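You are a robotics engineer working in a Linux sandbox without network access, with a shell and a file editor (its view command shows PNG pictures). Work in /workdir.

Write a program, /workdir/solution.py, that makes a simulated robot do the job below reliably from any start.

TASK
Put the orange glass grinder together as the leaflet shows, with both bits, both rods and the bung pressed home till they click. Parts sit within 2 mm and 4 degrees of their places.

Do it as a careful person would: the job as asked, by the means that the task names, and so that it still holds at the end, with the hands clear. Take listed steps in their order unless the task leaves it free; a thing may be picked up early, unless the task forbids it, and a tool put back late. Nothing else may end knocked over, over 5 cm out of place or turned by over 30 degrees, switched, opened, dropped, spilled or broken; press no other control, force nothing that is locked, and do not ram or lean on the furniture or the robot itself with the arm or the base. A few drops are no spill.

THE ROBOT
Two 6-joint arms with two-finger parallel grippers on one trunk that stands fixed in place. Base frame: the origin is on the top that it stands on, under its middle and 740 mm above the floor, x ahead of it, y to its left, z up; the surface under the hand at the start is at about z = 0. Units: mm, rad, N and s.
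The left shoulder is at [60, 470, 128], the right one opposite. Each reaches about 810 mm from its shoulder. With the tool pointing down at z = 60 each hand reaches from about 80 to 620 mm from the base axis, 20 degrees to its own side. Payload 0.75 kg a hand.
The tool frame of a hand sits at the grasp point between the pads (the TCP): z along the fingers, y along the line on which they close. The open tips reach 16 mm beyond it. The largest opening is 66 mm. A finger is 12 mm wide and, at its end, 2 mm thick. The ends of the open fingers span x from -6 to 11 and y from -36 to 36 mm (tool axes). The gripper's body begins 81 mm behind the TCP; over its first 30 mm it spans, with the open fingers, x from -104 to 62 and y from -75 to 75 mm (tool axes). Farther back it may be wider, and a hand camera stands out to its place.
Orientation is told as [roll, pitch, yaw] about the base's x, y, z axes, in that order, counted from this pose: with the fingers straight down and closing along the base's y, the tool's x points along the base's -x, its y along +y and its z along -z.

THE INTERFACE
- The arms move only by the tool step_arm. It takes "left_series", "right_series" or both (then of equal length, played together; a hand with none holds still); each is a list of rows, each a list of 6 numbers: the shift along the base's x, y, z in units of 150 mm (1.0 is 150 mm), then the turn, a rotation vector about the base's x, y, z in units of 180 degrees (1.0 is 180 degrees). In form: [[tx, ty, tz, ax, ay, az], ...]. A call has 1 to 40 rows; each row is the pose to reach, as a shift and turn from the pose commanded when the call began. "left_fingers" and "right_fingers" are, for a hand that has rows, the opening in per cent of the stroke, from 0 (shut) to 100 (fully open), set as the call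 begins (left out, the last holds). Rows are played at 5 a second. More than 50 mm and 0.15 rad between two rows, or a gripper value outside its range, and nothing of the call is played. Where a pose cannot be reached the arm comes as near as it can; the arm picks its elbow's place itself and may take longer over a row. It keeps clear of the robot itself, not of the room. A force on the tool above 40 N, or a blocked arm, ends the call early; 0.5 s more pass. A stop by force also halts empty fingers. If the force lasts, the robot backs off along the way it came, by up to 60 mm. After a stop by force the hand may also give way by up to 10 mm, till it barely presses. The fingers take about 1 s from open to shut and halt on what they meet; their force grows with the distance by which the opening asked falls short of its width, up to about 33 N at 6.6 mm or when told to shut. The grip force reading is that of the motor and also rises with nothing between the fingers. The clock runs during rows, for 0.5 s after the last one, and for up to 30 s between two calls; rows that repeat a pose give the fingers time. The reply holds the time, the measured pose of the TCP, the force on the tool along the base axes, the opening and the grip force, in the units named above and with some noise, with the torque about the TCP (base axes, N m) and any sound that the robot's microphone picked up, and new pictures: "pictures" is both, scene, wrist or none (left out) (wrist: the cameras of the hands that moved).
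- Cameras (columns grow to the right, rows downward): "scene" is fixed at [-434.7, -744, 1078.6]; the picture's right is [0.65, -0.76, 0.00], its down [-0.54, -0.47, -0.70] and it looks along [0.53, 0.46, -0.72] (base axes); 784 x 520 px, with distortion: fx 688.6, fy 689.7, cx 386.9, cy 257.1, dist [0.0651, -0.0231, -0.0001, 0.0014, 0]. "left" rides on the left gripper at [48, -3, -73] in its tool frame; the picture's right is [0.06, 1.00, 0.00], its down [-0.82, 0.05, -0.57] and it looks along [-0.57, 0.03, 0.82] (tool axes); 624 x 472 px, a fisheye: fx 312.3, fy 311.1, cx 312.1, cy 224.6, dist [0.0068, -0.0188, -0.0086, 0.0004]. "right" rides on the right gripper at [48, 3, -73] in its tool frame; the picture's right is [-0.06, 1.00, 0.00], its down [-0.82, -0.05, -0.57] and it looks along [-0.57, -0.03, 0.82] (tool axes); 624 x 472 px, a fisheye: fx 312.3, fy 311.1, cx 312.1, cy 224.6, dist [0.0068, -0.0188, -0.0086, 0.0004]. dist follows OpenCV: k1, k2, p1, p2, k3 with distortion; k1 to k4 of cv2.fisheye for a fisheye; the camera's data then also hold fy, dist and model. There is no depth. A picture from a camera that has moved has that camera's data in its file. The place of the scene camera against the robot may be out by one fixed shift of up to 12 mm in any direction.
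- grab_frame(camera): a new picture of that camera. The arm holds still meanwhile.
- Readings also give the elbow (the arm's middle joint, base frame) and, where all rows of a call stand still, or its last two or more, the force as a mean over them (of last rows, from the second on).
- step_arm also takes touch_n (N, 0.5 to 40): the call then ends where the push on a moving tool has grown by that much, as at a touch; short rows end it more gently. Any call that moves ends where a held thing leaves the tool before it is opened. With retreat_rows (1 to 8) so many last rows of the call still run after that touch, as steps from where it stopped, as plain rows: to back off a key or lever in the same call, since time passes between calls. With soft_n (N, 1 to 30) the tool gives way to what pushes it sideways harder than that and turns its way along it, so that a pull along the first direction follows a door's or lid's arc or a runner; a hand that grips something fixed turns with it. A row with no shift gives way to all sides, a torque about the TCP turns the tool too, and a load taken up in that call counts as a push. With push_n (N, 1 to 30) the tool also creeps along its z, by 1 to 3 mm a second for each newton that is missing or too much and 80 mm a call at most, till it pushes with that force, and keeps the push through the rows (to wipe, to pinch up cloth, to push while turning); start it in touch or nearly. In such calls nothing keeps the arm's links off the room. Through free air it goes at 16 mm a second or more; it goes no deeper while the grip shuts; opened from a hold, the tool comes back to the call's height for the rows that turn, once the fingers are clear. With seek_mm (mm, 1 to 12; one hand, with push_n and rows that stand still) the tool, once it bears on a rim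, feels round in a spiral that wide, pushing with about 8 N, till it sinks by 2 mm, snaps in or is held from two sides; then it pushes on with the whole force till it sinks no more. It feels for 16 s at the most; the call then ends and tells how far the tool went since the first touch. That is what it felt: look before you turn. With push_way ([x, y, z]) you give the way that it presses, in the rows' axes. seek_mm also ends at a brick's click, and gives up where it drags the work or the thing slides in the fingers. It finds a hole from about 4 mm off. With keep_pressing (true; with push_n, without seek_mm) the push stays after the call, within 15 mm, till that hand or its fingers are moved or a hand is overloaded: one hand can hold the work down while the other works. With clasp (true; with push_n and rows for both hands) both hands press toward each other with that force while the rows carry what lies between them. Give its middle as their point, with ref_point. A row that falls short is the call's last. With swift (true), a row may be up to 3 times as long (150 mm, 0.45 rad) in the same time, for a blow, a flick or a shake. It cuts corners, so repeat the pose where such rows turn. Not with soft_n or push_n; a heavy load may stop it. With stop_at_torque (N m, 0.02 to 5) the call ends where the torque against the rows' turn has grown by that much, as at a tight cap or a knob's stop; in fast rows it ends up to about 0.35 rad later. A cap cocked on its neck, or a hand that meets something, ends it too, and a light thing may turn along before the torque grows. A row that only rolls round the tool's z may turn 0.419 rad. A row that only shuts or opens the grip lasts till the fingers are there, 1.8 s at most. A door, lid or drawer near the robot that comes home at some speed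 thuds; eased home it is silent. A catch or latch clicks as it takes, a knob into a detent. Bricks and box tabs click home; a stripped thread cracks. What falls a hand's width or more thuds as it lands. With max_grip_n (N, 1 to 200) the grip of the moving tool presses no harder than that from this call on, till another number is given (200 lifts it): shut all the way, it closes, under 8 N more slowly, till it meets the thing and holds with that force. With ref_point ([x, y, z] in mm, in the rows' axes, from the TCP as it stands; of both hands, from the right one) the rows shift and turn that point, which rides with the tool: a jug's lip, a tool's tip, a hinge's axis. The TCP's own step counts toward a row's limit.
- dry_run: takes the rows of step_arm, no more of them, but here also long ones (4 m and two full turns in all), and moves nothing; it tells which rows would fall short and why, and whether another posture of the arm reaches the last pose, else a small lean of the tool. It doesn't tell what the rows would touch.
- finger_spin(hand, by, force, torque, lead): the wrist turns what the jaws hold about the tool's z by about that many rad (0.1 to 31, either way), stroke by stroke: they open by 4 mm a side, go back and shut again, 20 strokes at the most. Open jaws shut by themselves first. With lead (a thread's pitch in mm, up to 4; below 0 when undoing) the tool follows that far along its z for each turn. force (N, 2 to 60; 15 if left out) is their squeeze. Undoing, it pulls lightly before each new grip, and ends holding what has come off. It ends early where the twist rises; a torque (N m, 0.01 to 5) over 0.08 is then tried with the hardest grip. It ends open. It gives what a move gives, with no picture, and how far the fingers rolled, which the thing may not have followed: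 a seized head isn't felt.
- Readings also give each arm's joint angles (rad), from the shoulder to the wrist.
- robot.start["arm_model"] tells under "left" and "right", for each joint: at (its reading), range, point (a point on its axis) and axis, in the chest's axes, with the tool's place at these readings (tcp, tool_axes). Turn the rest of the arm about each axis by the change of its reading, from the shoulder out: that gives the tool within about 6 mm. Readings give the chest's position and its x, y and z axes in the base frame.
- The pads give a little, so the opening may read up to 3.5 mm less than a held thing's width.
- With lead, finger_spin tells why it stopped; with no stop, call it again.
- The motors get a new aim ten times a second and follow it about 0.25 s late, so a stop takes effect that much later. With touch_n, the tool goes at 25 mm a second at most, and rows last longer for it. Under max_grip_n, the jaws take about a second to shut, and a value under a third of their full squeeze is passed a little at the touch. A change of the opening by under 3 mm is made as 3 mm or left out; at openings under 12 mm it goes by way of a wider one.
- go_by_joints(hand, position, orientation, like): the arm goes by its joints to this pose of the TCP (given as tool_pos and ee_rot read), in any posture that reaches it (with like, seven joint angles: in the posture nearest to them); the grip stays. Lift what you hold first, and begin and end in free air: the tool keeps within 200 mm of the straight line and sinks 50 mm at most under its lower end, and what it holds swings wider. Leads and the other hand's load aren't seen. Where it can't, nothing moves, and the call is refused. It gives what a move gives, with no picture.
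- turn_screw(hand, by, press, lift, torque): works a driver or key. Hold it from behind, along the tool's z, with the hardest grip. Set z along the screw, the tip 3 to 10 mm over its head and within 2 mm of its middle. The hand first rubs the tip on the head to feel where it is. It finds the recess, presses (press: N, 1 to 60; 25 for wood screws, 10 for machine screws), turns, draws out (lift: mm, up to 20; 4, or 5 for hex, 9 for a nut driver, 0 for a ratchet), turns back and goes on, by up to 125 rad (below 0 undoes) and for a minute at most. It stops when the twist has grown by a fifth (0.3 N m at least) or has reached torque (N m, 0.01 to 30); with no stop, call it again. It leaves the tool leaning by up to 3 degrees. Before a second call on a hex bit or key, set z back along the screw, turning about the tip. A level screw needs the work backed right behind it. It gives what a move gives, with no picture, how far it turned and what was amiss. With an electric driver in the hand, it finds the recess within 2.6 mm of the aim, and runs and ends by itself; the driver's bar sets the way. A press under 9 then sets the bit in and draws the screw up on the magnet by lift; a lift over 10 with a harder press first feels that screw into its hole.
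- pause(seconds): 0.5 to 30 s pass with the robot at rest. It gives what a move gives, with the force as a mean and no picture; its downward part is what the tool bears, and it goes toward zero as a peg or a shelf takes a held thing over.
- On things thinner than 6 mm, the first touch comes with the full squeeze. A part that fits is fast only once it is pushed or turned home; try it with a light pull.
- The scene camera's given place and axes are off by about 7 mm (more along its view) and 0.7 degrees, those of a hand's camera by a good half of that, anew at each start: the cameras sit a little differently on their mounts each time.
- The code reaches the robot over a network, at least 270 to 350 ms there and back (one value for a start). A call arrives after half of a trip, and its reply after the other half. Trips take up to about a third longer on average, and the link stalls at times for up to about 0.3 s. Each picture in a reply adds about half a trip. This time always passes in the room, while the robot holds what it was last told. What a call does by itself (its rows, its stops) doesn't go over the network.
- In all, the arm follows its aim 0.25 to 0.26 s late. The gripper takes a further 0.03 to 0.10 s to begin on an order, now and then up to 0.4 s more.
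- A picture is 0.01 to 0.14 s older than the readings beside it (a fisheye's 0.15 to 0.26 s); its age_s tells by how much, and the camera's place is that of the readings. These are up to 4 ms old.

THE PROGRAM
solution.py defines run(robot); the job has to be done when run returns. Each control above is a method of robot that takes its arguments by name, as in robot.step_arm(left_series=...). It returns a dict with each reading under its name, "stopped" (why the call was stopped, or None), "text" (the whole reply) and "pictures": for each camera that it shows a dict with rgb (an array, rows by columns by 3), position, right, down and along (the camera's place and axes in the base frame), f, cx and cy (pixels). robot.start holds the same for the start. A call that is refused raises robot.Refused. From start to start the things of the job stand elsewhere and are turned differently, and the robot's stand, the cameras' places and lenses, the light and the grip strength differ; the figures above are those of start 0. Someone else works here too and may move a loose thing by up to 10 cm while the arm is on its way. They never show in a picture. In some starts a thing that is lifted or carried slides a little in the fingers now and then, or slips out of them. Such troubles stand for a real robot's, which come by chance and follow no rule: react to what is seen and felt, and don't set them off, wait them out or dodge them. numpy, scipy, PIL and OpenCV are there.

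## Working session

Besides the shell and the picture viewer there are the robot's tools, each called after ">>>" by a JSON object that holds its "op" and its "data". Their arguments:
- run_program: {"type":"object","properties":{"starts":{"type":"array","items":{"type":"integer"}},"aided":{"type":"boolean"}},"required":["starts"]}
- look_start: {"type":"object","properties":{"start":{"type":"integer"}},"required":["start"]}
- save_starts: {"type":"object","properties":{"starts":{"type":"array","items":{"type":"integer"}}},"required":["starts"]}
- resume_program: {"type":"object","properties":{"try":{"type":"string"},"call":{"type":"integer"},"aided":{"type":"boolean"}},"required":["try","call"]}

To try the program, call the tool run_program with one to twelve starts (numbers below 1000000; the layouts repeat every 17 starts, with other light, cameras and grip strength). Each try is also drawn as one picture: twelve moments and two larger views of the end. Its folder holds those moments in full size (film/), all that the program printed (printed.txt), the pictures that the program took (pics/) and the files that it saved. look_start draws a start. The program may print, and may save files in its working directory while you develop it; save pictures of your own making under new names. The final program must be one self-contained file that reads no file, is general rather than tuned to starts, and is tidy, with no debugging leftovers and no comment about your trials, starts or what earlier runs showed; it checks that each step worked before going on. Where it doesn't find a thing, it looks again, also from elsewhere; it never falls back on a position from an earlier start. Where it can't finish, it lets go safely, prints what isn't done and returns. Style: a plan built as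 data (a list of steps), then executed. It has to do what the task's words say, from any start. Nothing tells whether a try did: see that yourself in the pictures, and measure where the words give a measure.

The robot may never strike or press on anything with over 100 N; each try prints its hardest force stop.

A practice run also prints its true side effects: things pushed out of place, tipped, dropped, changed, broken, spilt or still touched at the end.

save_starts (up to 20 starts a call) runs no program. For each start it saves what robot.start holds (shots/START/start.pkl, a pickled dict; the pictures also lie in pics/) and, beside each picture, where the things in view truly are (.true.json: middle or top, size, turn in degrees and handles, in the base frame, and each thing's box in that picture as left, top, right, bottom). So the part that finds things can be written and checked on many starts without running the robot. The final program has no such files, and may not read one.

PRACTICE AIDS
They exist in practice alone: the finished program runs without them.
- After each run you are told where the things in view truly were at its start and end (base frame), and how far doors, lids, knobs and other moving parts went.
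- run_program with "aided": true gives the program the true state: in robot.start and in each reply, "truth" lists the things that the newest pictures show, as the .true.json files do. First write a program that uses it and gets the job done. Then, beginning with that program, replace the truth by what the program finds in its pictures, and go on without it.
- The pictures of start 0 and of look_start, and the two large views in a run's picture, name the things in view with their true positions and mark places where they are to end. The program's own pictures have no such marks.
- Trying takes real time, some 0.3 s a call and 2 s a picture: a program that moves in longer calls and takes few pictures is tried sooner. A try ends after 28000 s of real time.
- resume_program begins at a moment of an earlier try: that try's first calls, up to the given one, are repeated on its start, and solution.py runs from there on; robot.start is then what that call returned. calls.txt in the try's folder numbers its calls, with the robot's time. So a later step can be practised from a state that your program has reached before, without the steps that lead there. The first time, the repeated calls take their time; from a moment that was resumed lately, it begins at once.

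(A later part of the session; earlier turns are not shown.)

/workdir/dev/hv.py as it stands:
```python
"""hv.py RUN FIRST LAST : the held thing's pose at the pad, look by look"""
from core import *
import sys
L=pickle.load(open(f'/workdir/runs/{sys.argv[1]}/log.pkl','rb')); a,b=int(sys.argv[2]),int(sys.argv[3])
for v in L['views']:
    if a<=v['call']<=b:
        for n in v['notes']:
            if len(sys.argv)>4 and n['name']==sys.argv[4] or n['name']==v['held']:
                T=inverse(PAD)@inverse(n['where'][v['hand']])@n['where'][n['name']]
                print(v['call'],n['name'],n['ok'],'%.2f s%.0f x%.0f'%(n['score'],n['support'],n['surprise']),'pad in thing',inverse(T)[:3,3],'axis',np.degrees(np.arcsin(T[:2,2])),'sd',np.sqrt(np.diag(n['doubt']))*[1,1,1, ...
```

```bash
cd /workdir/runs && cut -c1-150 017_start1/notes.txt
```

```text
[16] pan left 0.07 tilt 0 at [  0. -66.  14.] False
[48]    halt 28 ['base'] [ 0.03 -3.27  0.28]
[50]    press 5 soft_n [ 0.9 11.4  0.3] [ 0.9 11.3  0.6] [ 0.5 -1.5  3.3] 0 
[52]    press 10 seek_mm [1.2 1.8 2. ] [0.9 1.9 2.2] [  3.2 -11.    6.5] 0 
[56]    after False [0.53 2.26 2.41]
[59]    after True [0.38 0.74 0.29]
[62] grid right 0.13 tilt 0 at [61.  0. 14.] False
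[83]    halt 13 ['pan'] [0.4  0.58 0.27]
[85]    press 5 soft_n [1.  0.4 0.6] [0.7 0.6 0.5] [ 0.8  2.3 17.5] 0 
[89]    after True [0.89 0.75 0.31]
[92] bung left 0.46 tilt 15 at [ 0.  0. 14.] False
[95] bung right 0.34 tilt 8 at [ 0.  0. 14.] False
[98] bung left 0.47 tilt 15 at [ 0.  0. 14.] False
[140]    halt 15 ['grid'] [ 1.01 -3.28  0.66]
[143]    halt 15 ['grid'] [0.62 1.79 0.22]
[145]    press 5 soft_n [0.6 5.5 1.6] [0.  5.7 1.5] [ 1.9 -5.8  7.5] 0 
[146]    press 10 seek_mm [3.5 0.6 3. ] [3.5 0.6 3. ] [ 1.1 -2.8  3.4] 1 it sank and bears again, or is held from
[150]    after True [2.11 0.78 2.46]
[154] sponge right 0.03 tilt 0 at [ 0.  0. 36.] False
[184]    halt 28 ['grid'] [ 0.4  -3.56  0.23]
[186]    not seen in the hand
[186]    press 5 soft_n [ 1.4 -3.5  0.9] [ 0.9 -3.7  0.8] [ 0.3  2.6 11.9] 0 
[190]    after True [ 0.3  -0.3   0.44]
[194] large bit right 0.04 tilt 8 at [ 0.  0. 13.] False
[221]    halt 40 ['base'] [ 0.42 -4.7   0.53]
[223]    press 5 soft_n [ 1.5 27.   0.2] [ 0.7 27.4 10.2] [-1.2 -2.8  5.1] 0 
[223] large bit: it went askew
[236]    halt 40 ['base'] [0.37 0.56 0.25]
[238]    press 5 soft_n [0.6 9.3 0.5] [0.4 9.3 0.5] [1.8 0.1 7.9] 0 
[240]    press 14 soft_n [0.1 5.8 0.9] [0.3 6.1 0.9] [ 1.2 -3.5 20. ] 0 
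[242]    press 21 soft_n [0.1 5.7 1.2] [0.1 5.7 1.2] [-0.5 -6.1 25.9] 0 
[244]    press 29 soft_n [0.2 5.7 1.7] [0.5 5.4 1.4] [ -1.  -10.6  32.6] 0 
[245] large bit: it didn't go in
[259]    halt 12 [] [0.23 1.46 0.54]
[267] large bit right 0.07 tilt 8 at [ 0.  0. 13.] False
[291]    halt 40 ['base'] [ 0.58 -1.17  0.35]
[293]    press 5 soft_n [ 0.6 12.1  0.3] [ 0.5 12.   0.3] [ 0.2 -0.6  7.4] 0 
[295]    press 14 soft_n [0.4 7.6 0.7] [0.2 7.4 0.4] [-0.9 -2.7 18.6] 0 
[297]    press 21 soft_n [0.3 7.  0.8] [0.4 6.8 0.7] [-2.1 -5.4 24.4] 0 
[299]    press 29 soft_n [ 3.9 -1.3  2.2] [ 4.  -1.1  2. ] [-3.1 -8.1 32.2] 0 
[300] large bit: it didn't go in
[320]    halt 40 ['base'] [ 0.75 -3.64  0.51]
[322]    press 5 soft_n [ 2.7 33.3  0.4] [ 2.7 33.   0.2] [-3.  -4.7  2. ] 0 
[324]    press 10 seek_mm [0.7 6.8 2.1] [0.6 6.8 1.7] [3.  4.2 4. ] 0  it sank and bears again, or is held fro
[326]    press 14 soft_n [0.9 5.  0.9] [0.6 5.3 0.7] [-0.2 -3.1 16.8] 0 
[328]    press 21 soft_n [0.5 5.1 1. ] [0.5 5.2 1. ] [-2.3 -7.6 22.5] 0 
[330]    press 29 soft_n [0.5 5.  1.6] [0.4 5.  1.6] [-4.6 -9.3 32.9] 0 
[331] large bit: it didn't go in
[340]    halt 12 [] [0.24 0.69 0.46]
[347] large bit right 0.04 tilt 8 at [ 0.  0. 13.] False
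[380]    halt 40 ['base'] [ 0.53 -0.56  0.21]
[382]    press 5 soft_n [ 0.8 14.3  0.2] [ 0.6 14.3  0.2] [-0.5 -1.5  6.3] 0 
[384]    press 10 seek_mm [0.3 3.2 0.5] [0.2 3.2 0.4] [1.2 2.6 4.3] 0  it sank and bears again, or is held fro
[385]    press 14 soft_n [0.4 0.9 1.3] [0.4 0.9 1.3] [-1.1 -3.  15.6] 1 
[389]    after True [0.34 1.   1.  ]
[393] small bit right 0.13 tilt 8 at [0. 0. 8.] False
[431]    halt 18 ['base'] [ 0.57 -0.16  0.49]
[433]    press 5 soft_n [0.7 7.7 0.4] [1.  8.4 2.6] [ 1.3  1.5 12.5] 0 
[434]    press 10 seek_mm [1.  2.6 2.2] [1.  2.6 2.2] [-0.1  2.7  3.1] 1  it sank and bears again, or is held fro
[438]    after True [1.18 2.93 3.61]
[442] first rod left 0.15 tilt 30 at [ 0.  0. 33.] False
[465]    halt 21 ['base'] [0.42 0.82 0.2 ]
[467]    press 5 soft_n [0.5 1.8 0.6] [1.1 2.6 0.5] [-1.8  0.9  9.8] 0 
[468]    press 14 soft_n [0.4 1.2 1. ] [0.4 1.2 1. ] [-0.8 -2.8 17.2] 1 
[472]    after True [ 0.62 -4.94  1.05]
[475]    after True [ 1.77 -1.12  1.  ]
[477] second rod left 0.09 tilt 23 at [ 0.  0. 33.] False
[512]    halt 21 ['base'] [ 0.02 -2.98  0.41]
[514]    press 5 soft_n [0.5 2.2 1.1] [0.3 2.2 0.9] [ 6.  -8.4 12.2] 0 
[516]    press 14 soft_n [1.  1.9 1.7] [0.3 2.5 1.4] [ 2.2 -2.4 16.6] 0 
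[517]    press 21 soft_n [1.  1.4 2.2] [1.  1.4 2.2] [-1.2  5.5 23.5] 1 
[521]    after True [0.26 0.55 0.86]
[524] shield: the arm fell short of its way
[527] shield left 1.91 tilt 0 at [ 0.  0. 93.] True
[548]    halt 12 [] [ 0.26 -0.79  0.4 ]
[555] shield right 0.39 tilt 30 at [ 0.  0. 93.] False
[575]    mark not seen
[590]    halt 58 ['base'] [ 0.63 -1.16  0.49]
[592]    press 5 soft_n [1.7 3.8 1.7] [2.6 3.7 2.1] [0.6 1.7 5. ] 0 
[596]    after True [1.93 2.77 0.9 ]
[599]    after True [0.71 0.44 0.41]
```

```bash
cd /workdir/dev && export OMP_NUM_THREADS=1 && python3 sv.py 017_start1 206 260 1.0 c;  python3 hv.py 017_start1 200 260
```

```text
208 r large bit 0.77 0.68 s59 x2 |
210 r grid 0.89 0.93 s358 x1 | base 0.68 0.76 s96 x1 | large bit 0.71 0.33 s55 x0 |
211 r grid 0.90 0.91 s352 x2 | base 0.68 0.75 s95 x1 | large bit 0.71 0.32 s55 x0 |
214 r grid 0.89 0.87 s352 x3 | base 0.67 0.71 s90 x1 | large bit 0.72 0.05 s57 x0 |
221 r grid 0.88 0.90 s331 x0 | base 0.68 0.74 s79 x0 | large bit 0.70 0.09 s55 x0 |
223 r grid 0.87 0.93 s317 x0 | base 0.61 0.76 s66 x6 | large bit 0.73 0.10 s58 x27 |
227 r grid 0.87 0.86 s381 x0 | stand 0.85 1.00 s72 x1 | base 0.61 0.39 s62 x8 | large bit 0.76 0.32 s61 x0 |
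228 r grid 0.87 0.91 s381 x1 | stand 0.85 1.00 s72 x1 | base 0.62 0.37 s63 x4 | large bit 0.76 0.34 s60 x0 |
234 r grid 0.89 0.90 s343 x0 | stand 0.86 1.00 s72 x1 | base 0.62 0.62 s36 x3 | large bit 0.75 0.34 s60 x0 |
236 r grid 0.89 0.81 s336 x1 | stand 0.87 1.00 s69 x1 | base 0.65 0.64 s32 x1 | large bit 0.72 0.32 s58 x0 |
238 r grid 0.86 0.93 s271 x0 | stand 0.87 1.00 s63 x1 | base 0.58 0.76 s8 x2 | large bit 0.68 0.04 s37 x1 |
240 r grid 0.86 0.88 s266 x0 | stand 0.87 1.00 s63 x1 | base 0.40 0.64 s10 x1 | large bit 0.71 0.05 s30 x0 |
242 r grid 0.87 0.91 s266 x0 | stand 0.87 1.00 s63 x0 | base 0.41 0.69 s9 x1 | large bit 0.66 0.05 s28 x2 |
244 r grid 0.86 0.90 s264 x0 | stand 0.86 1.00 s63 x1 | base 0.45 0.79 s9 x1 | large bit 0.63 0.05 s27 x5 |
251 r grid 0.65 0.75 s26 x7 | large bit 0.83 0.74 s65 x6 |
259 r large bit 0.81 0.75 s64 x3 |
208 large bit True 0.77 s59 x2 pad in thing [-0.58 -0.03 12.32] axis [-7.35 -0.05] sd [0.35 0.13 0.37 0.28 0.33 0.41]
210 large bit True 0.71 s55 x0 pad in thing [-0.54 -0.04 12.37] axis [-7.3  -0.11] sd [0.34 0.13 0.35 0.24 0.27 0.42]
211 large bit True 0.71 s55 x0 pad in thing [-0.54 -0.04 12.39] axis [-7.25 -0.12] sd [0.34 0.13 0.35 0.23 0.26 0.43]
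214 large bit True 0.72 s57 x0 pad in thing [-0.5  -0.05 12.35] axis [-7.24 -0.17] sd [0.34 0.13 0.35 0.21 0.25 0.44]
221 large bit True 0.70 s55 x0 pad in thing [-0.5  -0.06 12.35] axis [-7.27 -0.18] sd [0.34 0.13 0.35 0.21 0.25 0.46]
223 large bit True 0.73 s58 x27 pad in thing [-0.35 -0.03 11.95] axis [-17.29  -0.99] sd [0.36 0.17 0.37 0.34 0.36 0.84]
227 large bit True 0.76 s61 x0 pad in thing [-0.37 -0.02 11.98] axis [-17.45  -0.98] sd [0.34 0.15 0.35 0.27 0.28 0.84]
228 large bit True 0.76 s60 x0 pad in thing [-0.37 -0.02 11.98] axis [-17.51  -0.98] sd [0.33 0.14 0.35 0.24 0.26 0.85]
234 large bit True 0.75 s60 x0 pad in thing [-0.36 -0.01 11.97] axis [-17.55  -0.98] sd [0.33 0.13 0.34 0.22 0.25 0.86]
236 large bit True 0.72 s58 x0 pad in thing [-0.36 -0.01 11.96] axis [-17.54  -0.96] sd [0.33 0.13 0.34 0.22 0.25 0.86]
238 large bit True 0.68 s37 x1 pad in thing [-0.42 -0.02 11.98] axis [-17.52  -0.96] sd [0.35 0.14 0.35 0.23 0.27 0.87]
240 large bit True 0.71 s30 x0 pad in thing [-0.43 -0.03 11.93] axis [-17.52  -0.93] sd [0.37 0.14 0.36 0.23 0.29 0.87]
242 large bit True 0.66 s28 x2 pad in thing [-0.55 -0.02 11.95] axis [-17.71  -0.9 ] sd [0.39 0.14 0.36 0.24 0.3  0.88]
244 large bit True 0.63 s27 x5 pad in thing [-0.67 -0.   12.03] axis [-18.06  -0.9 ] sd [0.4  0.15 0.37 0.25 0.32 0.88]
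251 large bit True 0.83 s65 x6 pad in thing [-0.29 -0.   11.87] axis [-18.55  -0.68] sd [0.33 0.14 0.35 0.22 0.26 0.89]
259 large bit True 0.81 s64 x3 pad in thing [-0.14 -0.   11.78] axis [-18.66  -0.54] sd [0.33 0.13 0.34 0.21 0.25 0.9 ]
```

View /workdir/tmp/a.png

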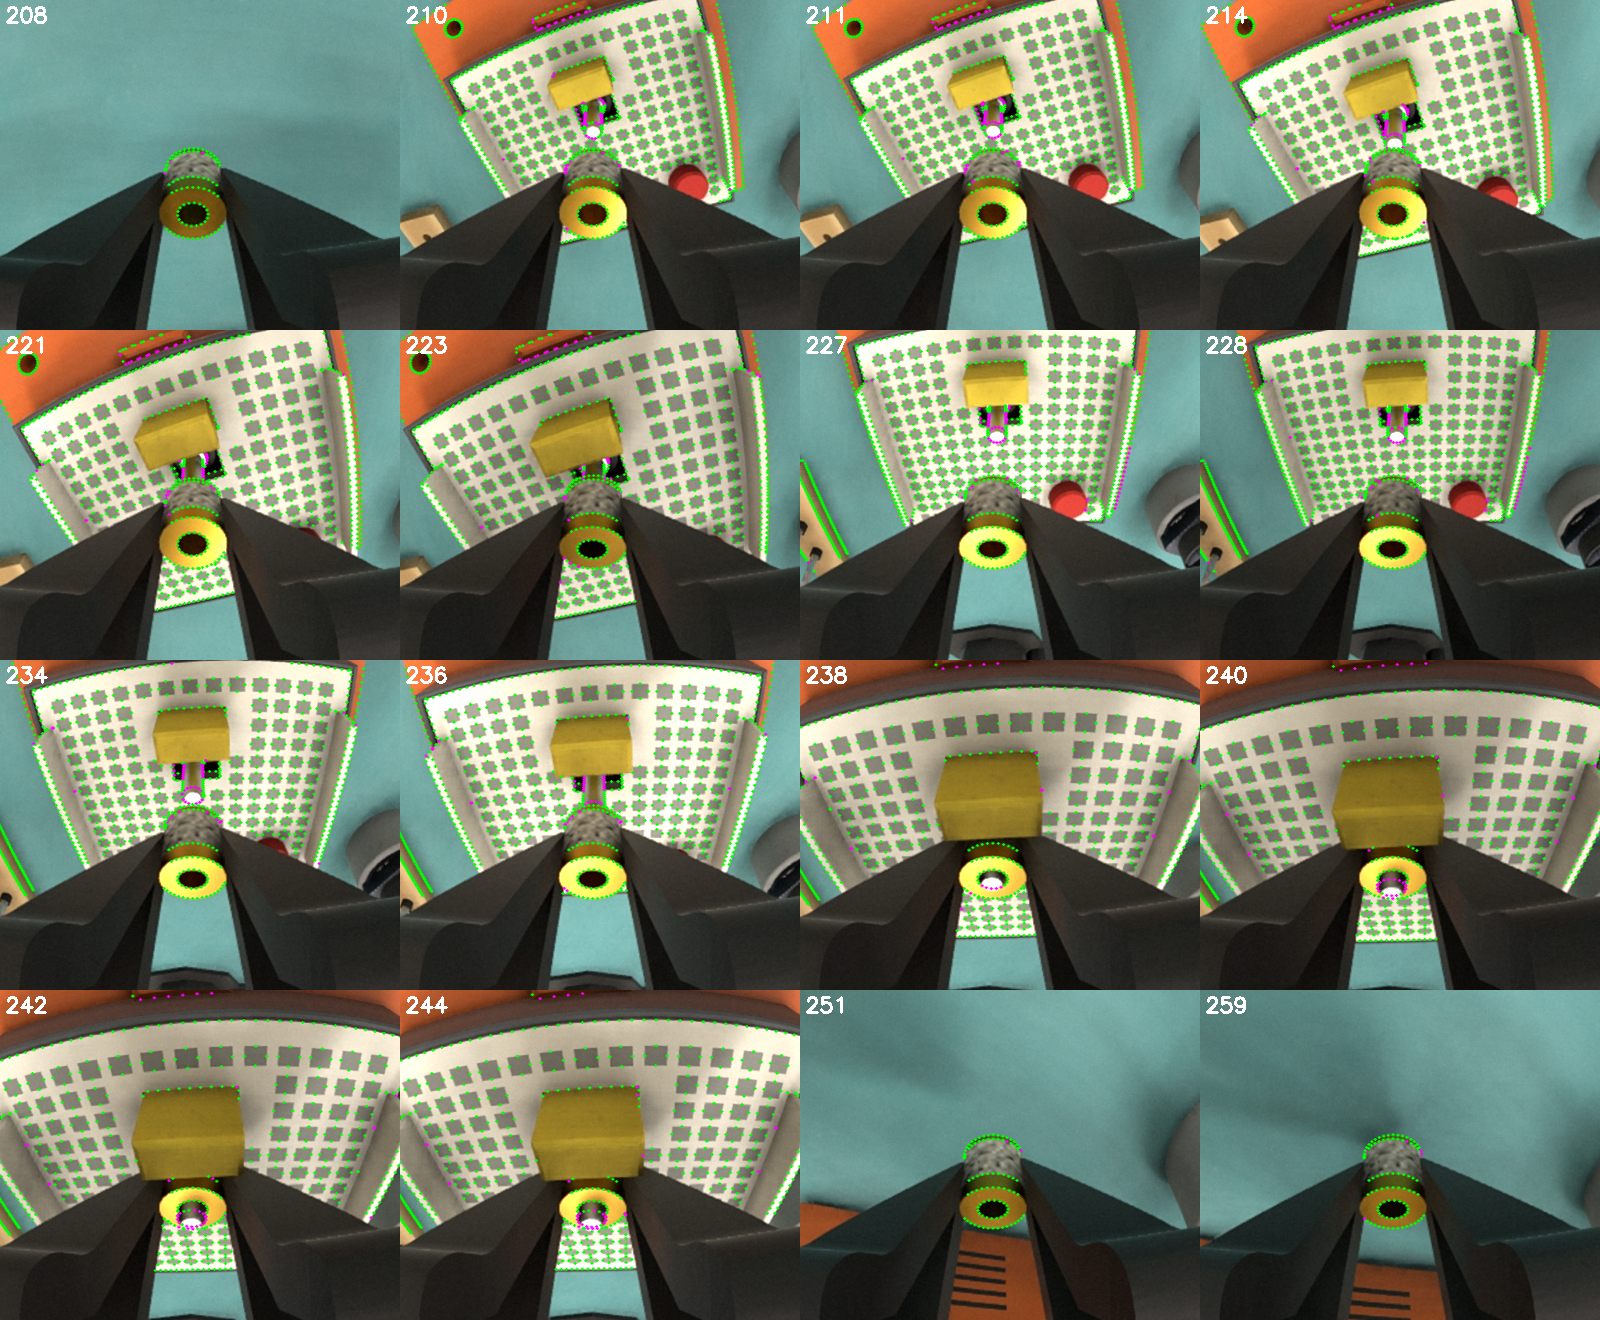

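```bash
cd /workdir/runs && for s in 2 3; do echo; cut -c1-125 017_start$s/notes.txt | sed -n '1,200p' | grep -v "halt" ; done | head -120
```

```text
[14] pan left 0.09 tilt 8 at [ 0. 66. 14.] False
[40]    press 5 soft_n [0.8 0.6 0. ] [ 0.8 -0.1  0.2] [ 0.7 -3.7 17.1] 0 
[44]    after True [ 2.76 -1.68  2.06]
[47]    after True [1.02 0.71 0.19]
[50] grid right 0.11 tilt 0 at [61.  0. 14.] False
[53] grid: lost sight of it on the way down
[57] grid right 0.11 tilt 0 at [61.  0. 14.] False
[80]    press 5 soft_n [0.7 0.7 0.6] [1.  1.4 0.6] [ 0.9  1.3 16.4] 0 
[84]    after True [0.84 1.18 0.13]
[88] bung left 0.89 tilt 23 at [ 0.  0. 14.] False
[113]    press 5 soft_n [0.8 5.6 0.4] [0.4 5.9 0.4] [-0.5  0.4 10.1] 0 
[115]    press 10 seek_mm [0.5 3.2 1. ] [0.3 3.2 0.8] [0.1 2.1 2.5] 0 it sank and bears again, or is held from
[116]    press 14 soft_n [2.4 0.2 2.7] [2.4 0.2 2.7] [-0.2  3.7 19.2] 1 
[120]    after True [0.56 0.72 3.26]
[124] sponge right 0.08 tilt 8 at [ 0.  0. 36.] False
[156]    press 5 soft_n [ 1.2 -2.8  0.5] [ 1.2 -1.1  0.7] [ 0.1  3.3 11.3] 0 
[160]    after True [ 0.53 -0.07  0.33]
[164] large bit right 0.1 tilt 8 at [ 0.  0. 13.] False
[203] large bit right 0.1 tilt 8 at [ 0.  0. 13.] False
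[234] large bit right 0.1 tilt 8 at [ 0.  0. 13.] False
[265]    press 5 soft_n [ 0.3 15.5  0.4] [ 0.2 15.3  0.4] [ 1.7 -1.   8.3] 0 
[267]    press 10 seek_mm [0.3 7.5 0.8] [0.6 7.8 0.7] [1.2 2.8 3.7] 0  it sank and bears again, or is held fro
[269]    press 14 soft_n [0.9 6.4 1.5] [0.7 6.6 1.5] [ 1.2 -0.3 17.8] 0 
[270]    press 21 soft_n [0.3 0.7 2.6] [0.3 0.7 2.6] [-0.9 -3.6 24.2] 1 
[274]    after True [0.73 1.73 1.32]
[279] small bit right 0.14 tilt 8 at [0. 0. 8.] False
[309]    press 5 soft_n [2.4 9.3 0.6] [ 1.6 10.6  3.2] [-0.5 -3.1  3.5] 0 
[311]    press 10 seek_mm [1.1 7.3 3.4] [1.3 6.9 3.3] [1.8 6.5 5.7] 0  it sank and bears again, or is held fro
[313]    press 10 seek_mm [1.2 6.4 2.8] [1.7 6.5 2.9] [-3.  -1.6 17.8] 0 
[315]    press 14 soft_n [1.7 6.4 2.8] [1.8 6.5 2.8] [-3.6 -2.9 16.6] 0 
[317]    press 21 soft_n [3.  1.  2.6] [ 2.   8.7 25.5] [-3.8 -5.  23.2] 0 
[317] small bit: it went askew
[339]    press 5 soft_n [0.7 8.1 0.2] [0.7 8.3 0.2] [ 1.  -1.3  9.1] 0 
[341]    press 10 seek_mm [0.7 8.4 0.7] [0.6 8.3 0.6] [-0.6 -6.2 10.1] 0 
[343]    press 10 seek_mm [0.6 8.  0.1] [0.6 8.1 0.2] [ 7.   2.7 19.3] 0 
[344] small bit: it didn't go in
[346] small bit: no way to take hold of it
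[346] small bit: no way to take hold of it
[346] small bit: no way to take hold of it
[346] small bit: no way to take hold of it
[346] small bit: no way to take hold of it
[346] not done: small bit

[22] pan left 0.03 tilt 0 at [  0. -66.  14.] False
[63]    press 5 soft_n [ 3.1 17.3  0.9] [ 3.4 21.4  4.2] [-1.1  1.6  8. ] 0 
[65]    not seen in the hand
[65]    press 10 seek_mm [3.8 5.8 4.5] [3.7 5.9 4.6] [0.4 2.1 2.6] 0 it sank and bears again, or is held from
[67]    press 10 seek_mm [0.5 5.  4.9] [0.4 1.8 2.4] [ -0.2 -10.9   7.7] 0 
[71]    after False [5.57 0.08 2.39]
[74]    after True [0.83 0.48 0.48]
[77] grid right 0.3 tilt 0 at [-61.   0.  14.] False
[119]    press 5 soft_n [2.6 6.  2. ] [4.8 6.4 4.4] [ -6.4 -13.3  -0.1] 0 
[121]    press 10 seek_mm [2.7 3.4 3.1] [3.6 3.7 2.6] [-0.2 -0.4  2.6] 0  it sank and bears again, or is held fro
[123]    press 10 seek_mm [2.  4.4 4.7] [0.8 1.7 1.5] [-5.6  8.7  8.9] 0 
[127]    after True [14.57  4.76 10.52]
[130]    after True [16.09  7.49 10.54]
[130] grid: it doesn't sit right
[132] grid right 0.3 tilt 8 at [-61.   0.  14.] False
[160]    press 5 soft_n [1.2 1.6 0.3] [0.9 1.4 0.9] [ 0.3  2.7 17.4] 0 
[164]    after True [0.94 1.42 0.4 ]
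[169] bung left 5.0 tilt 60 at [ 0.  0. 14.] False
[193]    press 5 soft_n [0.8 6.  0.6] [1.7 5.8 1.8] [1.  4.7 9.7] 0 
[194]    press 10 seek_mm [2.  0.9 1.7] [2.  0.9 1.7] [-2.4  2.7 -0.5] 1 it sank and bears again, or is held from
[198]    after True [0.71 1.55 1.39]
[202] sponge right 0.02 tilt 8 at [ 0.  0. 36.] False
[227]    press 5 soft_n [ 1.6 -3.1  0.6] [ 1.  -0.6  0.5] [0.4 2.3 6.9] 0 
[231]    after True [0.83 0.19 0.71]
[235] large bit right 0.18 tilt 8 at [ 0.  0. 13.] False
[245] large bit: the arm fell short of its way
[250] large bit right 0.19 tilt 8 at [ 0.  0. 13.] False
[260] large bit: the arm fell short of its way
[265] large bit right 0.21 tilt 8 at [ 0.  0. 13.] False
[288] large bit: the arm fell short of its way
[304]    press 5 soft_n [ 4.8 31.5  1.3] [ 3.4 31.   7.7] [ 1.2  6.9 11. ] 0 
[306]    press 10 seek_mm [1.8 5.1 7.1] [1.5 7.4 0.4] [-1.5 -6.4 -4.9] 0  it sank and bears again, or is held fro
[308]    press 14 soft_n [0.6 3.1 0.6] [0.5 2.4 0.3] [-1.3 -4.9 16.7] 0 
[310]    press 21 soft_n [ 1.4 -2.   0.6] [1.1 0.  0.9] [-0.6 -1.7 23.6] 0 
[312]    press 29 soft_n [ 4.5 -6.4  2.4] [0.6 0.8 0.4] [-1.3 -3.9 36.8] 0 
[313] large bit: it didn't go in
[368] large bit: can't find it
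[411] large bit: can't find it
[411] not done: large bit
```

```bash
cd /workdir/dev; wc -l p??_*.py x_log.py; cat p00_head.py p10_shape.py p15_parts.py
```

```text
   72 p00_head.py
  152 p10_shape.py
  174 p15_parts.py
  264 p20_picture.py
   42 p30_hand.py
  156 p40_arm.py
  117 p50_belief.py
  228 p55_view.py
  102 p60_room.py
  206 p70_rig.py
  103 p75_grips.py
  219 p80_job.py
   36 x_log.py
 1871 total
import collections
import functools
import itertools
import re

import cv2
import numpy as np
from scipy.ndimage import gaussian_filter1d
from scipy.spatial.transform import Rotation

DEG = np.pi / 180
EX, EY, EZ = np.eye(3)
HANDS = ("left", "right")


# ------------------------------------------------------------------ geometry

def turn(vector):
    """Rotation matrix of a rotation vector."""
    return cv2.Rodrigues(np.asarray(vector, float))[0]


def frame(position=(0, 0, 0), rotation=None):
    T = np.eye(4)
    T[:3, 3] = position
    if rotation is not None:
        T[:3, :3] = rotation
    return T


def inverse(T):
    return frame(-T[:3, :3].T @ T[:3, 3], T[:3, :3].T)


def apply(T, points):
    return np.asarray(points, float) @ T[:3, :3].T + T[:3, 3]


def nudge(T, d):
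    """T shifted by d[:3] and turned by d[3:], both in its own axes."""
    return T @ frame(d[:3], turn(d[3:]))


def offset(A, B):
    """The d for which nudge(A, d) is B."""
    T = inverse(A) @ B
    return np.r_[T[:3, 3], Rotation.from_matrix(T[:3, :3]).as_rotvec()]


def skew(v):
    return np.array([[0, -v[2], v[1]], [v[2], 0, -v[0]], [-v[1], v[0], 0.0]])


def riding(T):
    """Matrix that turns a nudge of a frame into the nudge of a frame riding on it at T."""
    R = T[:3, :3].T
    return np.block([[R, -R @ skew(T[:3, 3])], [np.zeros((3, 3)), R]])


def unit(v):
    v = np.asarray(v, float)
    return v / np.maximum(np.linalg.norm(v, axis=-1, keepdims=True), 1e-12)


def angle_between(a, b):
    return float(np.arccos(np.clip(unit(a) @ unit(b), -1, 1)))


def spread(*sigmas):
    """Covariance of a pose from three sigmas in mm and three in degrees."""
    return np.diag(np.square(np.array(sigmas) * [1, 1, 1, DEG, DEG, DEG]))


# ------------------------------------------------------------------ shapes

# Colours of lit tops, by what factors they may look darker or lighter, and how much their tint varies.
COLOURS = dict(table=(75, 114, 110, 0.4, 1.5, 1), orange=(166, 90, 52, 0.35, 1.5, 1), white=(160, 160, 145, 0.48, 1.8, 1),
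               black=(52, 53, 50, 0.0, 1.55, 1), grey=(100, 100, 90, 0.5, 2.5, 1), grit=(85, 90, 78, 0.4, 2.5, 1.1),
               red=(124, 36, 29, 0.3, 1.7, 1.6), yellow=(161, 145, 47, 0.35, 1.6, 1.1), brass=(130, 103, 38, 0.45, 2, 1.6),
               olive=(52, 60, 22, 0.5, 2.6, 1.6), steel=(85, 90, 82, 0.4, 2.2, 1.2), wood=(136, 116, 82, 0.45, 1.6, 1),
               hole=(21, 20, 12, 0.0, 2.5, 2.5))
NAMES, DARK = list(COLOURS), 15.0
TONES = np.log(np.array([c[:3] for c in COLOURS.values()]) + DARK)
SHINY = np.isin(NAMES, ["brass", "olive", "steel", "grit"])


class Shape:
    """A rigid thing made of boxes and upright cylinders, with sample points on its edges."""

    def __init__(self, pitch):
        self.pitch = pitch
        self.boxes, self.posts, self.limbs, self.panes = [], [], [], []
        self.points, self.tangents, self.inward = np.zeros((3, 0, 3))
        self.trust = np.zeros(0)

    def edge(self, points, tangents, trust, inward=(0, 0, 0)):
        self.points = np.vstack([self.points, points])
        self.tangents = np.vstack([self.tangents, np.broadcast_to(tangents, points.shape)])
        self.inward = np.vstack([self.inward, np.broadcast_to(inward, points.shape)])
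        self.trust = np.r_[self.trust, np.broadcast_to(trust, len(points))]

    def stations(self, length):
        n = max(1, int(length / self.pitch + 0.43))
        return (np.arange(n) + 0.5) / n

    def line(self, a, b, trust=1.0):
        a, b = np.array(a, float), np.array(b, float)
        self.edge(a + np.outer(self.stations(np.linalg.norm(b - a)), b - a), unit(b - a), trust)

    def ring(self, x, y, z, r, trust=1.0):
        a = 2 * np.pi * self.stations(2 * np.pi * r * max(1, self.pitch / 1.5))
        c, s = np.cos(a), np.sin(a)
        self.edge(np.c_[x + r * c, y + r * s, z + 0 * a], np.c_[-s, c, 0 * a], trust)

    def box(self, xs, ys, zs, colour, trust=1.0, foot=0.0):
        xs, ys = sorted(xs), sorted(ys)
        self.boxes.append(np.r_[xs[0], ys[0], zs[0], xs[1], ys[1], zs[1], NAMES.index(colour)])
        corners = [(xs[0], ys[0]), (xs[1], ys[0]), (xs[1], ys[1]), (xs[0], ys[1])]
        for a, b in zip(corners, corners[1:] + corners[:1]):
            if trust:
                self.line(a + (zs[1],), b + (zs[1],), trust)
                self.line(a + (zs[0],), a + (zs[1],), trust)
            if foot:
                self.line(a + (zs[0],), b + (zs[0],), foot)

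    def post(self, x, y, r, zs, colour, trust=1.0, foot=0.0, side=None):
        self.posts.append(np.r_[x, y, r, zs, NAMES.index(colour)])
        side = trust if side is None else side
        if trust:
            self.ring(x, y, zs[1], r, trust)
        if foot:
            self.ring(x, y, zs[0], r, foot)
        if side:
            for s in self.stations((zs[1] - zs[0]) * max(1, self.pitch / 1.5)):
                self.limbs.append((x, y, zs[0] + s * (zs[1] - zs[0]), r, side))

    def hole(self, x, y, r, z, colour="hole", trust=1.0):
        self.post(x, y, r, (z - 0.3, z + 0.01), colour, trust, side=0)

    def spot(self, x, y, z, half, trust):
        """A dark square printed on a light top."""
        for way in (EX, EY, -EX, -EY):
            self.edge(np.array([[x, y, z]]) + half * way, np.cross(EZ, way), trust, -way)

    def take_in(self, other, shift):
        """Adds another shape, shifted."""
        x, y, z = shift
        self.boxes += [b + [x, y, z, x, y, z, 0] for b in other.boxes]
        self.posts += [p + [x, y, 0, z, z, 0] for p in other.posts]
        self.limbs += [np.add(limb, [x, y, z, 0, 0]) for limb in other.limbs]
        self.edge(other.points + shift, other.tangents, other.trust, other.inward)

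    def samples(self, eye):
        """Edge points as seen from eye: places, tangents, the way into printed squares, weights."""
        points, tangents, inward, trust = [self.points], [self.tangents], [self.inward], [self.trust]
        if self.limbs:
            limbs = np.array(self.limbs)
            to_eye = eye[:2] - limbs[:, :2]
            ratio = limbs[:, 3] / np.maximum(np.linalg.norm(to_eye, axis=1), 1e-6)
            for sign in (1, -1):
                a = np.arctan2(to_eye[:, 1], to_eye[:, 0]) + sign * np.arccos(np.minimum(ratio, 1))
                points.append(limbs[:, :3] + limbs[:, 3:4] * np.c_[np.cos(a), np.sin(a), 0 * a])
                tangents.append(np.tile(EZ, (len(a), 1)))
                inward.append(np.zeros((len(a), 3)))
                trust.append(limbs[:, 4] * (ratio < 0.6))
        return [np.concatenate(v) for v in (points, tangents, inward, trust)]

    def bounds(self):
        """The lowest and the highest corner of a box round the thing."""
        corners = [b[i:i + 3] for b in self.boxes + self.panes for i in (0, 3)]
        corners += [np.r_[p[:2] + sign * p[2], p[4 if sign > 0 else 3]] for p in self.posts for sign in (-1, 1)]
        return np.min(corners or self.points, 0), np.max(corners or self.points, 0)

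    def distance(self, points):
        """How far the points lie outside the thing."""
        best = np.full(len(points), np.inf)
        gaps = [np.maximum(b[:3] - points, points - b[3:6]) for b in self.boxes + self.panes]
        gaps += [np.c_[np.hypot(*(points[:, :2] - p[:2]).T) - p[2], np.maximum(p[3] - points[:, 2], points[:, 2] - p[4])]
                 for p in self.posts]
        for gap in gaps:
            best = np.minimum(best, np.linalg.norm(np.maximum(gap, 0), axis=1) + np.minimum(gap.max(1), 0))
        return best

    def cast(self, eye, rays, shrink=0.0):
        """First hits of rays from eye: distances, normals, colour numbers."""
        n = len(rays)
        rays = np.where(np.abs(rays) < 1e-9, 1e-9, rays)
        best, normal, colour = np.full(n, np.inf), np.zeros((n, 3)), np.zeros(n, int)
        for b in self.boxes:
            t0, t1 = (b[:3] + shrink - eye) / rays, (b[3:6] - shrink - eye) / rays
            near = np.minimum(t0, t1)
            t = near.max(1)
            hit = (t < np.maximum(t0, t1).min(1)) & (t > 0) & (t < best)
            best[hit], colour[hit] = t[hit], b[6]
            normal[hit] = -np.sign(rays[hit]) * (near[hit] == t[hit, None])
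        flat = np.sum(rays[:, :2] ** 2, 1)
        for p in self.posts:
            o = eye[:2] - p[:2]
            mid = -(rays[:, :2] @ o) / flat
            square = mid ** 2 - (o @ o - (p[2] - shrink) ** 2) / flat
            half = np.sqrt(np.maximum(square, 0))
            t0, t1 = (p[3] + shrink - eye[2]) / rays[:, 2], (p[4] - shrink - eye[2]) / rays[:, 2]
            t = np.maximum(mid - half, np.minimum(t0, t1))
            hit = (square > 0) & (t < np.minimum(mid + half, np.maximum(t0, t1))) & (t > 0) & (t < best)
            best[hit], colour[hit] = t[hit], p[5]
            wall = np.c_[(o + t[hit, None] * rays[hit, :2]) / p[2], np.zeros(hit.sum())]
            normal[hit] = np.where((t == mid - half)[hit, None], wall, -np.sign(rays[hit, 2:]) * EZ)
        return best, normal, colour


def cast_all(bodies, rays, shrink=0.0):
    """First hits of camera rays on (shape, pose in the camera) pairs; a miss has the table's colour."""
    n = len(rays)
    best, normal, colour = np.full(n, np.inf), np.zeros((n, 3)), np.zeros(n, int)
    for shape, T in bodies:
        low, high = shape.bounds
        middle = apply(T, (low + high) / 2)
        near = np.flatnonzero(middle @ middle - np.maximum(rays @ middle, 0) ** 2 < np.sum((high - low + 2 - 2 * shrink) ** 2) / 4)
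        if len(near):
            t, normals, colours = shape.cast(inverse(T)[:3, 3], rays[near] @ T[:3, :3], shrink)
            hit = t < best[near]
            best[near[hit]], normal[near[hit]], colour[near[hit]] = t[hit], normals[hit] @ T[:3, :3].T, colours[hit]
    return best, normal, colour


# ------------------------------------------------------------------ the things of the job

TOP, STAND_TOP = 72.0, 18.0  # heights of the motor base's top and of the stand
LEDGE, PLATE = 19.0, 6.6  # height of the pan's ledges, thickness of the grid
SHAFT, SOCKET_X, SOCKET_Y = (0, 5), 60, 78


def base_shape():
    s = Shape(4.0)
    s.box((-84.7, 84.7), (-94.8, 94.8), (5, TOP), "orange", foot=0.3)
    for k in (1, -1):
        s.box((k * 69, k * 75.8), (-30, 0), (TOP, TOP + 5.9), "orange", foot=0.5)
        s.box((-15, 15), (k * 69 - 15, k * 75.8 - 15), (TOP, TOP + 5.9), "orange", foot=0.5)
        s.hole(k * SOCKET_X, SOCKET_Y, 5.65, TOP)
    s.post(*SHAFT, 5.95, (TOP, TOP + 21.5), "steel", foot=0.5)
    s.post(*SHAFT, 4, (TOP, TOP + 52.5), "steel", trust=0.3, side=1)
    return s


def pan_shape():
    s = Shape(3.0)
    s.box((-67.9, 67.9), (-67.9, 67.9), (0, 3.6), "black", trust=0, foot=0.3)
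    for k in (1, -1):
        s.box((k * 65.15, k * 67.9), (-67.9, 67.9), (0, 25.3), "black")
        s.box((-67.9, 67.9), (k * 65.15, k * 67.9), (0, 25.3), "black")
        s.box((k * 59.3, k * 65.15), (-65.15, 65.15), (3.6, LEDGE - 0.5), "black", foot=0.5)
        s.line((-65, k * 65.15, 3.6), (65, k * 65.15, 3.6), 0.5)
    s.post(0, 20, 9.4, (3.6, 16), "black", foot=0.5)
    s.hole(0, 20, 7.1, 16)
    return s


def grid_shape():
    s = Shape(3.0)
    s.box((-64.2, 64.2), (-64.2, 9.4), (0, PLATE), "white", foot=0.3)
    s.box((-64.2, 64.2), (44.6, 64.2), (0, PLATE), "white", foot=0.3)
    for k in (1, -1):
        s.box((k * 10.6, k * 64.2), (9.4, 30.4), (0, PLATE), "white", foot=0.3)
        s.box((k * 13.6, k * 64.2), (30.4, 44.6), (0, PLATE), "white", foot=0.3)
        s.box((k * 59.6, k * 62.8), (-44.8, 44.8), (PLATE, 22.5), "white")
    s.hole(36, -40, 5.95, PLATE)
    for i, j in itertools.product(range(-6, 7), repeat=2):
        if not (abs(i) <= 1 <= j <= 5 or abs(i) == 2 and 3 <= j <= 5 or 3 <= i <= 5 and -5 <= j <= -4):
            s.spot(9 * i, 9 * j, PLATE + 0.18, 2.95, 0.5)
    return s


def sponge_shape():
    s = Shape(1.5)
    s.box((-12, 12), (-5.2, 5.2), (0, 46), "yellow", trust=0.5, foot=0.5)
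    s.box((-13, 13), (-6.5, 6.5), (1.5, 44.5), "yellow", foot=1)
    return s


def bung_shape():
    s = Shape(1.5)
    s.post(0, 0, 4.2, (0, 1.2), "red", trust=0, foot=0.3)
    s.post(0, 0, 5.4, (1.2, 7), "red", trust=0, foot=0.5, side=0.5)
    s.post(0, 0, 11, (7, 17.4), "red", foot=1)
    s.post(0, 0, 9.7, (17.4, 19), "red", trust=0.5, side=0)
    return s


def large_bit_shape():
    s = Shape(1.5)
    s.post(0, 0, 9.45, (0, 2), "olive", trust=0.3, foot=1, side=1)
    s.post(0, 0, 9.45, (2, 16.8), "grit")
    s.post(0, 0, 9.45, (16.8, 21.98), "olive", trust=0, side=1)
    s.hole(0, 0, 9.45, 21.98, "brass")
    s.hole(0, 0, 4.3, 22)
    return s


def small_bit_shape():
    s = Shape(1.5)
    s.post(0, 0, 7.05, (0, 14), "olive", trust=0, foot=1, side=1)
    s.hole(0, 0, 7.05, 14, "brass")
    s.post(0, 0, 2.9, (15.9, 28.6), "grit", foot=0.5)
    return s


def rod_shape():
    s = Shape(1.5)
    s.post(0, 0, 5, (1.5, 14), "steel", trust=0, foot=0.3, side=1)
    s.post(0, 0, 3.5, (0, 1.5), "steel", trust=0, foot=0.3)
    s.post(0, 0, 7.95, (14, 24), "black", foot=1)
    s.post(0, 0, 4.97, (24, 71.5), "steel", trust=0, foot=0.5, side=1)
    s.post(0, 0, 3.3, (71.5, 75), "steel", trust=0.5, side=0)
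    return s


def shield_shape():
    s = Shape(2.0)
    for k in (1, -1):
        s.post(k * SOCKET_X, 0, 8.8, (0, 32), "black", foot=1)
        s.hole(k * SOCKET_X, 0, 5.6, 32, trust=0.3)
    s.box((-51.9, 51.9), (-2.5, 2.5), (95, 102), "black", foot=1)
    s.panes.append(np.array([-52, -2, 0, 52, 2, 96]))
    return s


def stand_shape(*load):
    s = Shape(3.0)
    for shape, shift in load:
        s.take_in(shape, shift)
    s.box((-169.6, 169.6), (-29.8, 29.8), (0, STAND_TOP - 0.4), "wood", foot=0.3)
    for x in (40, 90, 140):
        s.hole(x, 0, 5.9, STAND_TOP - 0.3)
    for x in (-140, -20):
        s.post(x, 0, 4.5, (STAND_TOP, 32), "wood", trust=0.3)
    return s


def leaflet_shape():
    """The sheet and its prop, in the axes of the leaning sheet."""
    s = Shape(8.0)
    s.box((-210, 210), (-0.5, 0), (0, 297), "white", trust=0)
    s.line((-210, -0.5, 0), (210, -0.5, 0))
    for x in (-210, 210):
        s.line((x, -0.5, 0), (x, -0.5, 110))
    s.box((71.5, 132), (-0.6, -0.5), (10.5, 77.5), "orange", trust=1, foot=1)
    s.box((78, 126), (-0.7, -0.6), (14, 62), "grey", trust=0)
    s.panes.append(np.array([-210, 0, -90, 210, 170, 297]))
    return s


def fixed_shape():
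    """The robot's mast and the feet of its arms."""
    s = Shape(50)
    s.post(0, 0, 60, (0, 70), "black", trust=0)
    s.post(0, 0, 40, (0, 1000), "black", trust=0)
    for side in (1, -1):
        s.post(60, side * 470, 115, (0, 30), "black", trust=0)
        s.post(60, side * 470, 70, (0, 165), "black", trust=0)
    return s


def resting(shape, axis, angle):
    """The pose in which the shape lies on a level top when tipped by that many degrees."""
    R = turn(axis * angle * DEG)
    return frame((0, 0, -min(shape.points @ R[2])), R)


class Kind:
    """What is known of a thing: its shape, its telling colours, how often it repeats round its
    axis (0 if round), and the ways in which it can lie besides standing upright."""

    def __init__(self, shape, colours, repeats, tipped=(), upright=np.eye(4)):
        self.shape, self.colours, self.repeats = shape, colours, repeats
        self.rests = [upright] + [resting(shape, axis, angle) for axis, angle in tipped]
        self.middle, self.size = np.mean(shape.bounds, 0), np.ptp(shape.bounds, axis=0)


YELLOWS = ["yellow", "brass", "olive"]
ROD = Kind(rod_shape(), ["steel", "black"], 0, [(EX, 93.5)])
KINDS = {
    "base": Kind(base_shape(), ["orange"], 1),
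    "stand": Kind(stand_shape(), ["wood"], 1),
    "pan": Kind(pan_shape(), ["black"], 1),
    "grid": Kind(grid_shape(), ["white"], 1),
    "leaflet": Kind(leaflet_shape(), ["white"], 1, upright=frame((0, 0, 10), turn(-31 * DEG * EX))),
    "shield": Kind(shield_shape(), ["black"], 2, [(EX, 94)]),
    "sponge": Kind(sponge_shape(), YELLOWS, 2, [(EX, 90), (EY, 90)]),
    "large bit": Kind(large_bit_shape(), YELLOWS, 0, [(EX, 90), (EX, 180)]),
    "small bit": Kind(small_bit_shape(), YELLOWS, 0, [(EX, 90)]),
    "bung": Kind(bung_shape(), ["red"], 0, [(EX, 46), (EX, 90), (EX, 180)]),
    "first rod": ROD,
    "second rod": ROD,
}
ON_STAND = {"first rod": (90, 0, 4), "second rod": (40, 0, 4), "shield": (-80, 0, STAND_TOP)}
LOADED_STAND = stand_shape(*[(KINDS[name].shape, shift) for name, shift in ON_STAND.items()])
FIXED = fixed_shape()
```

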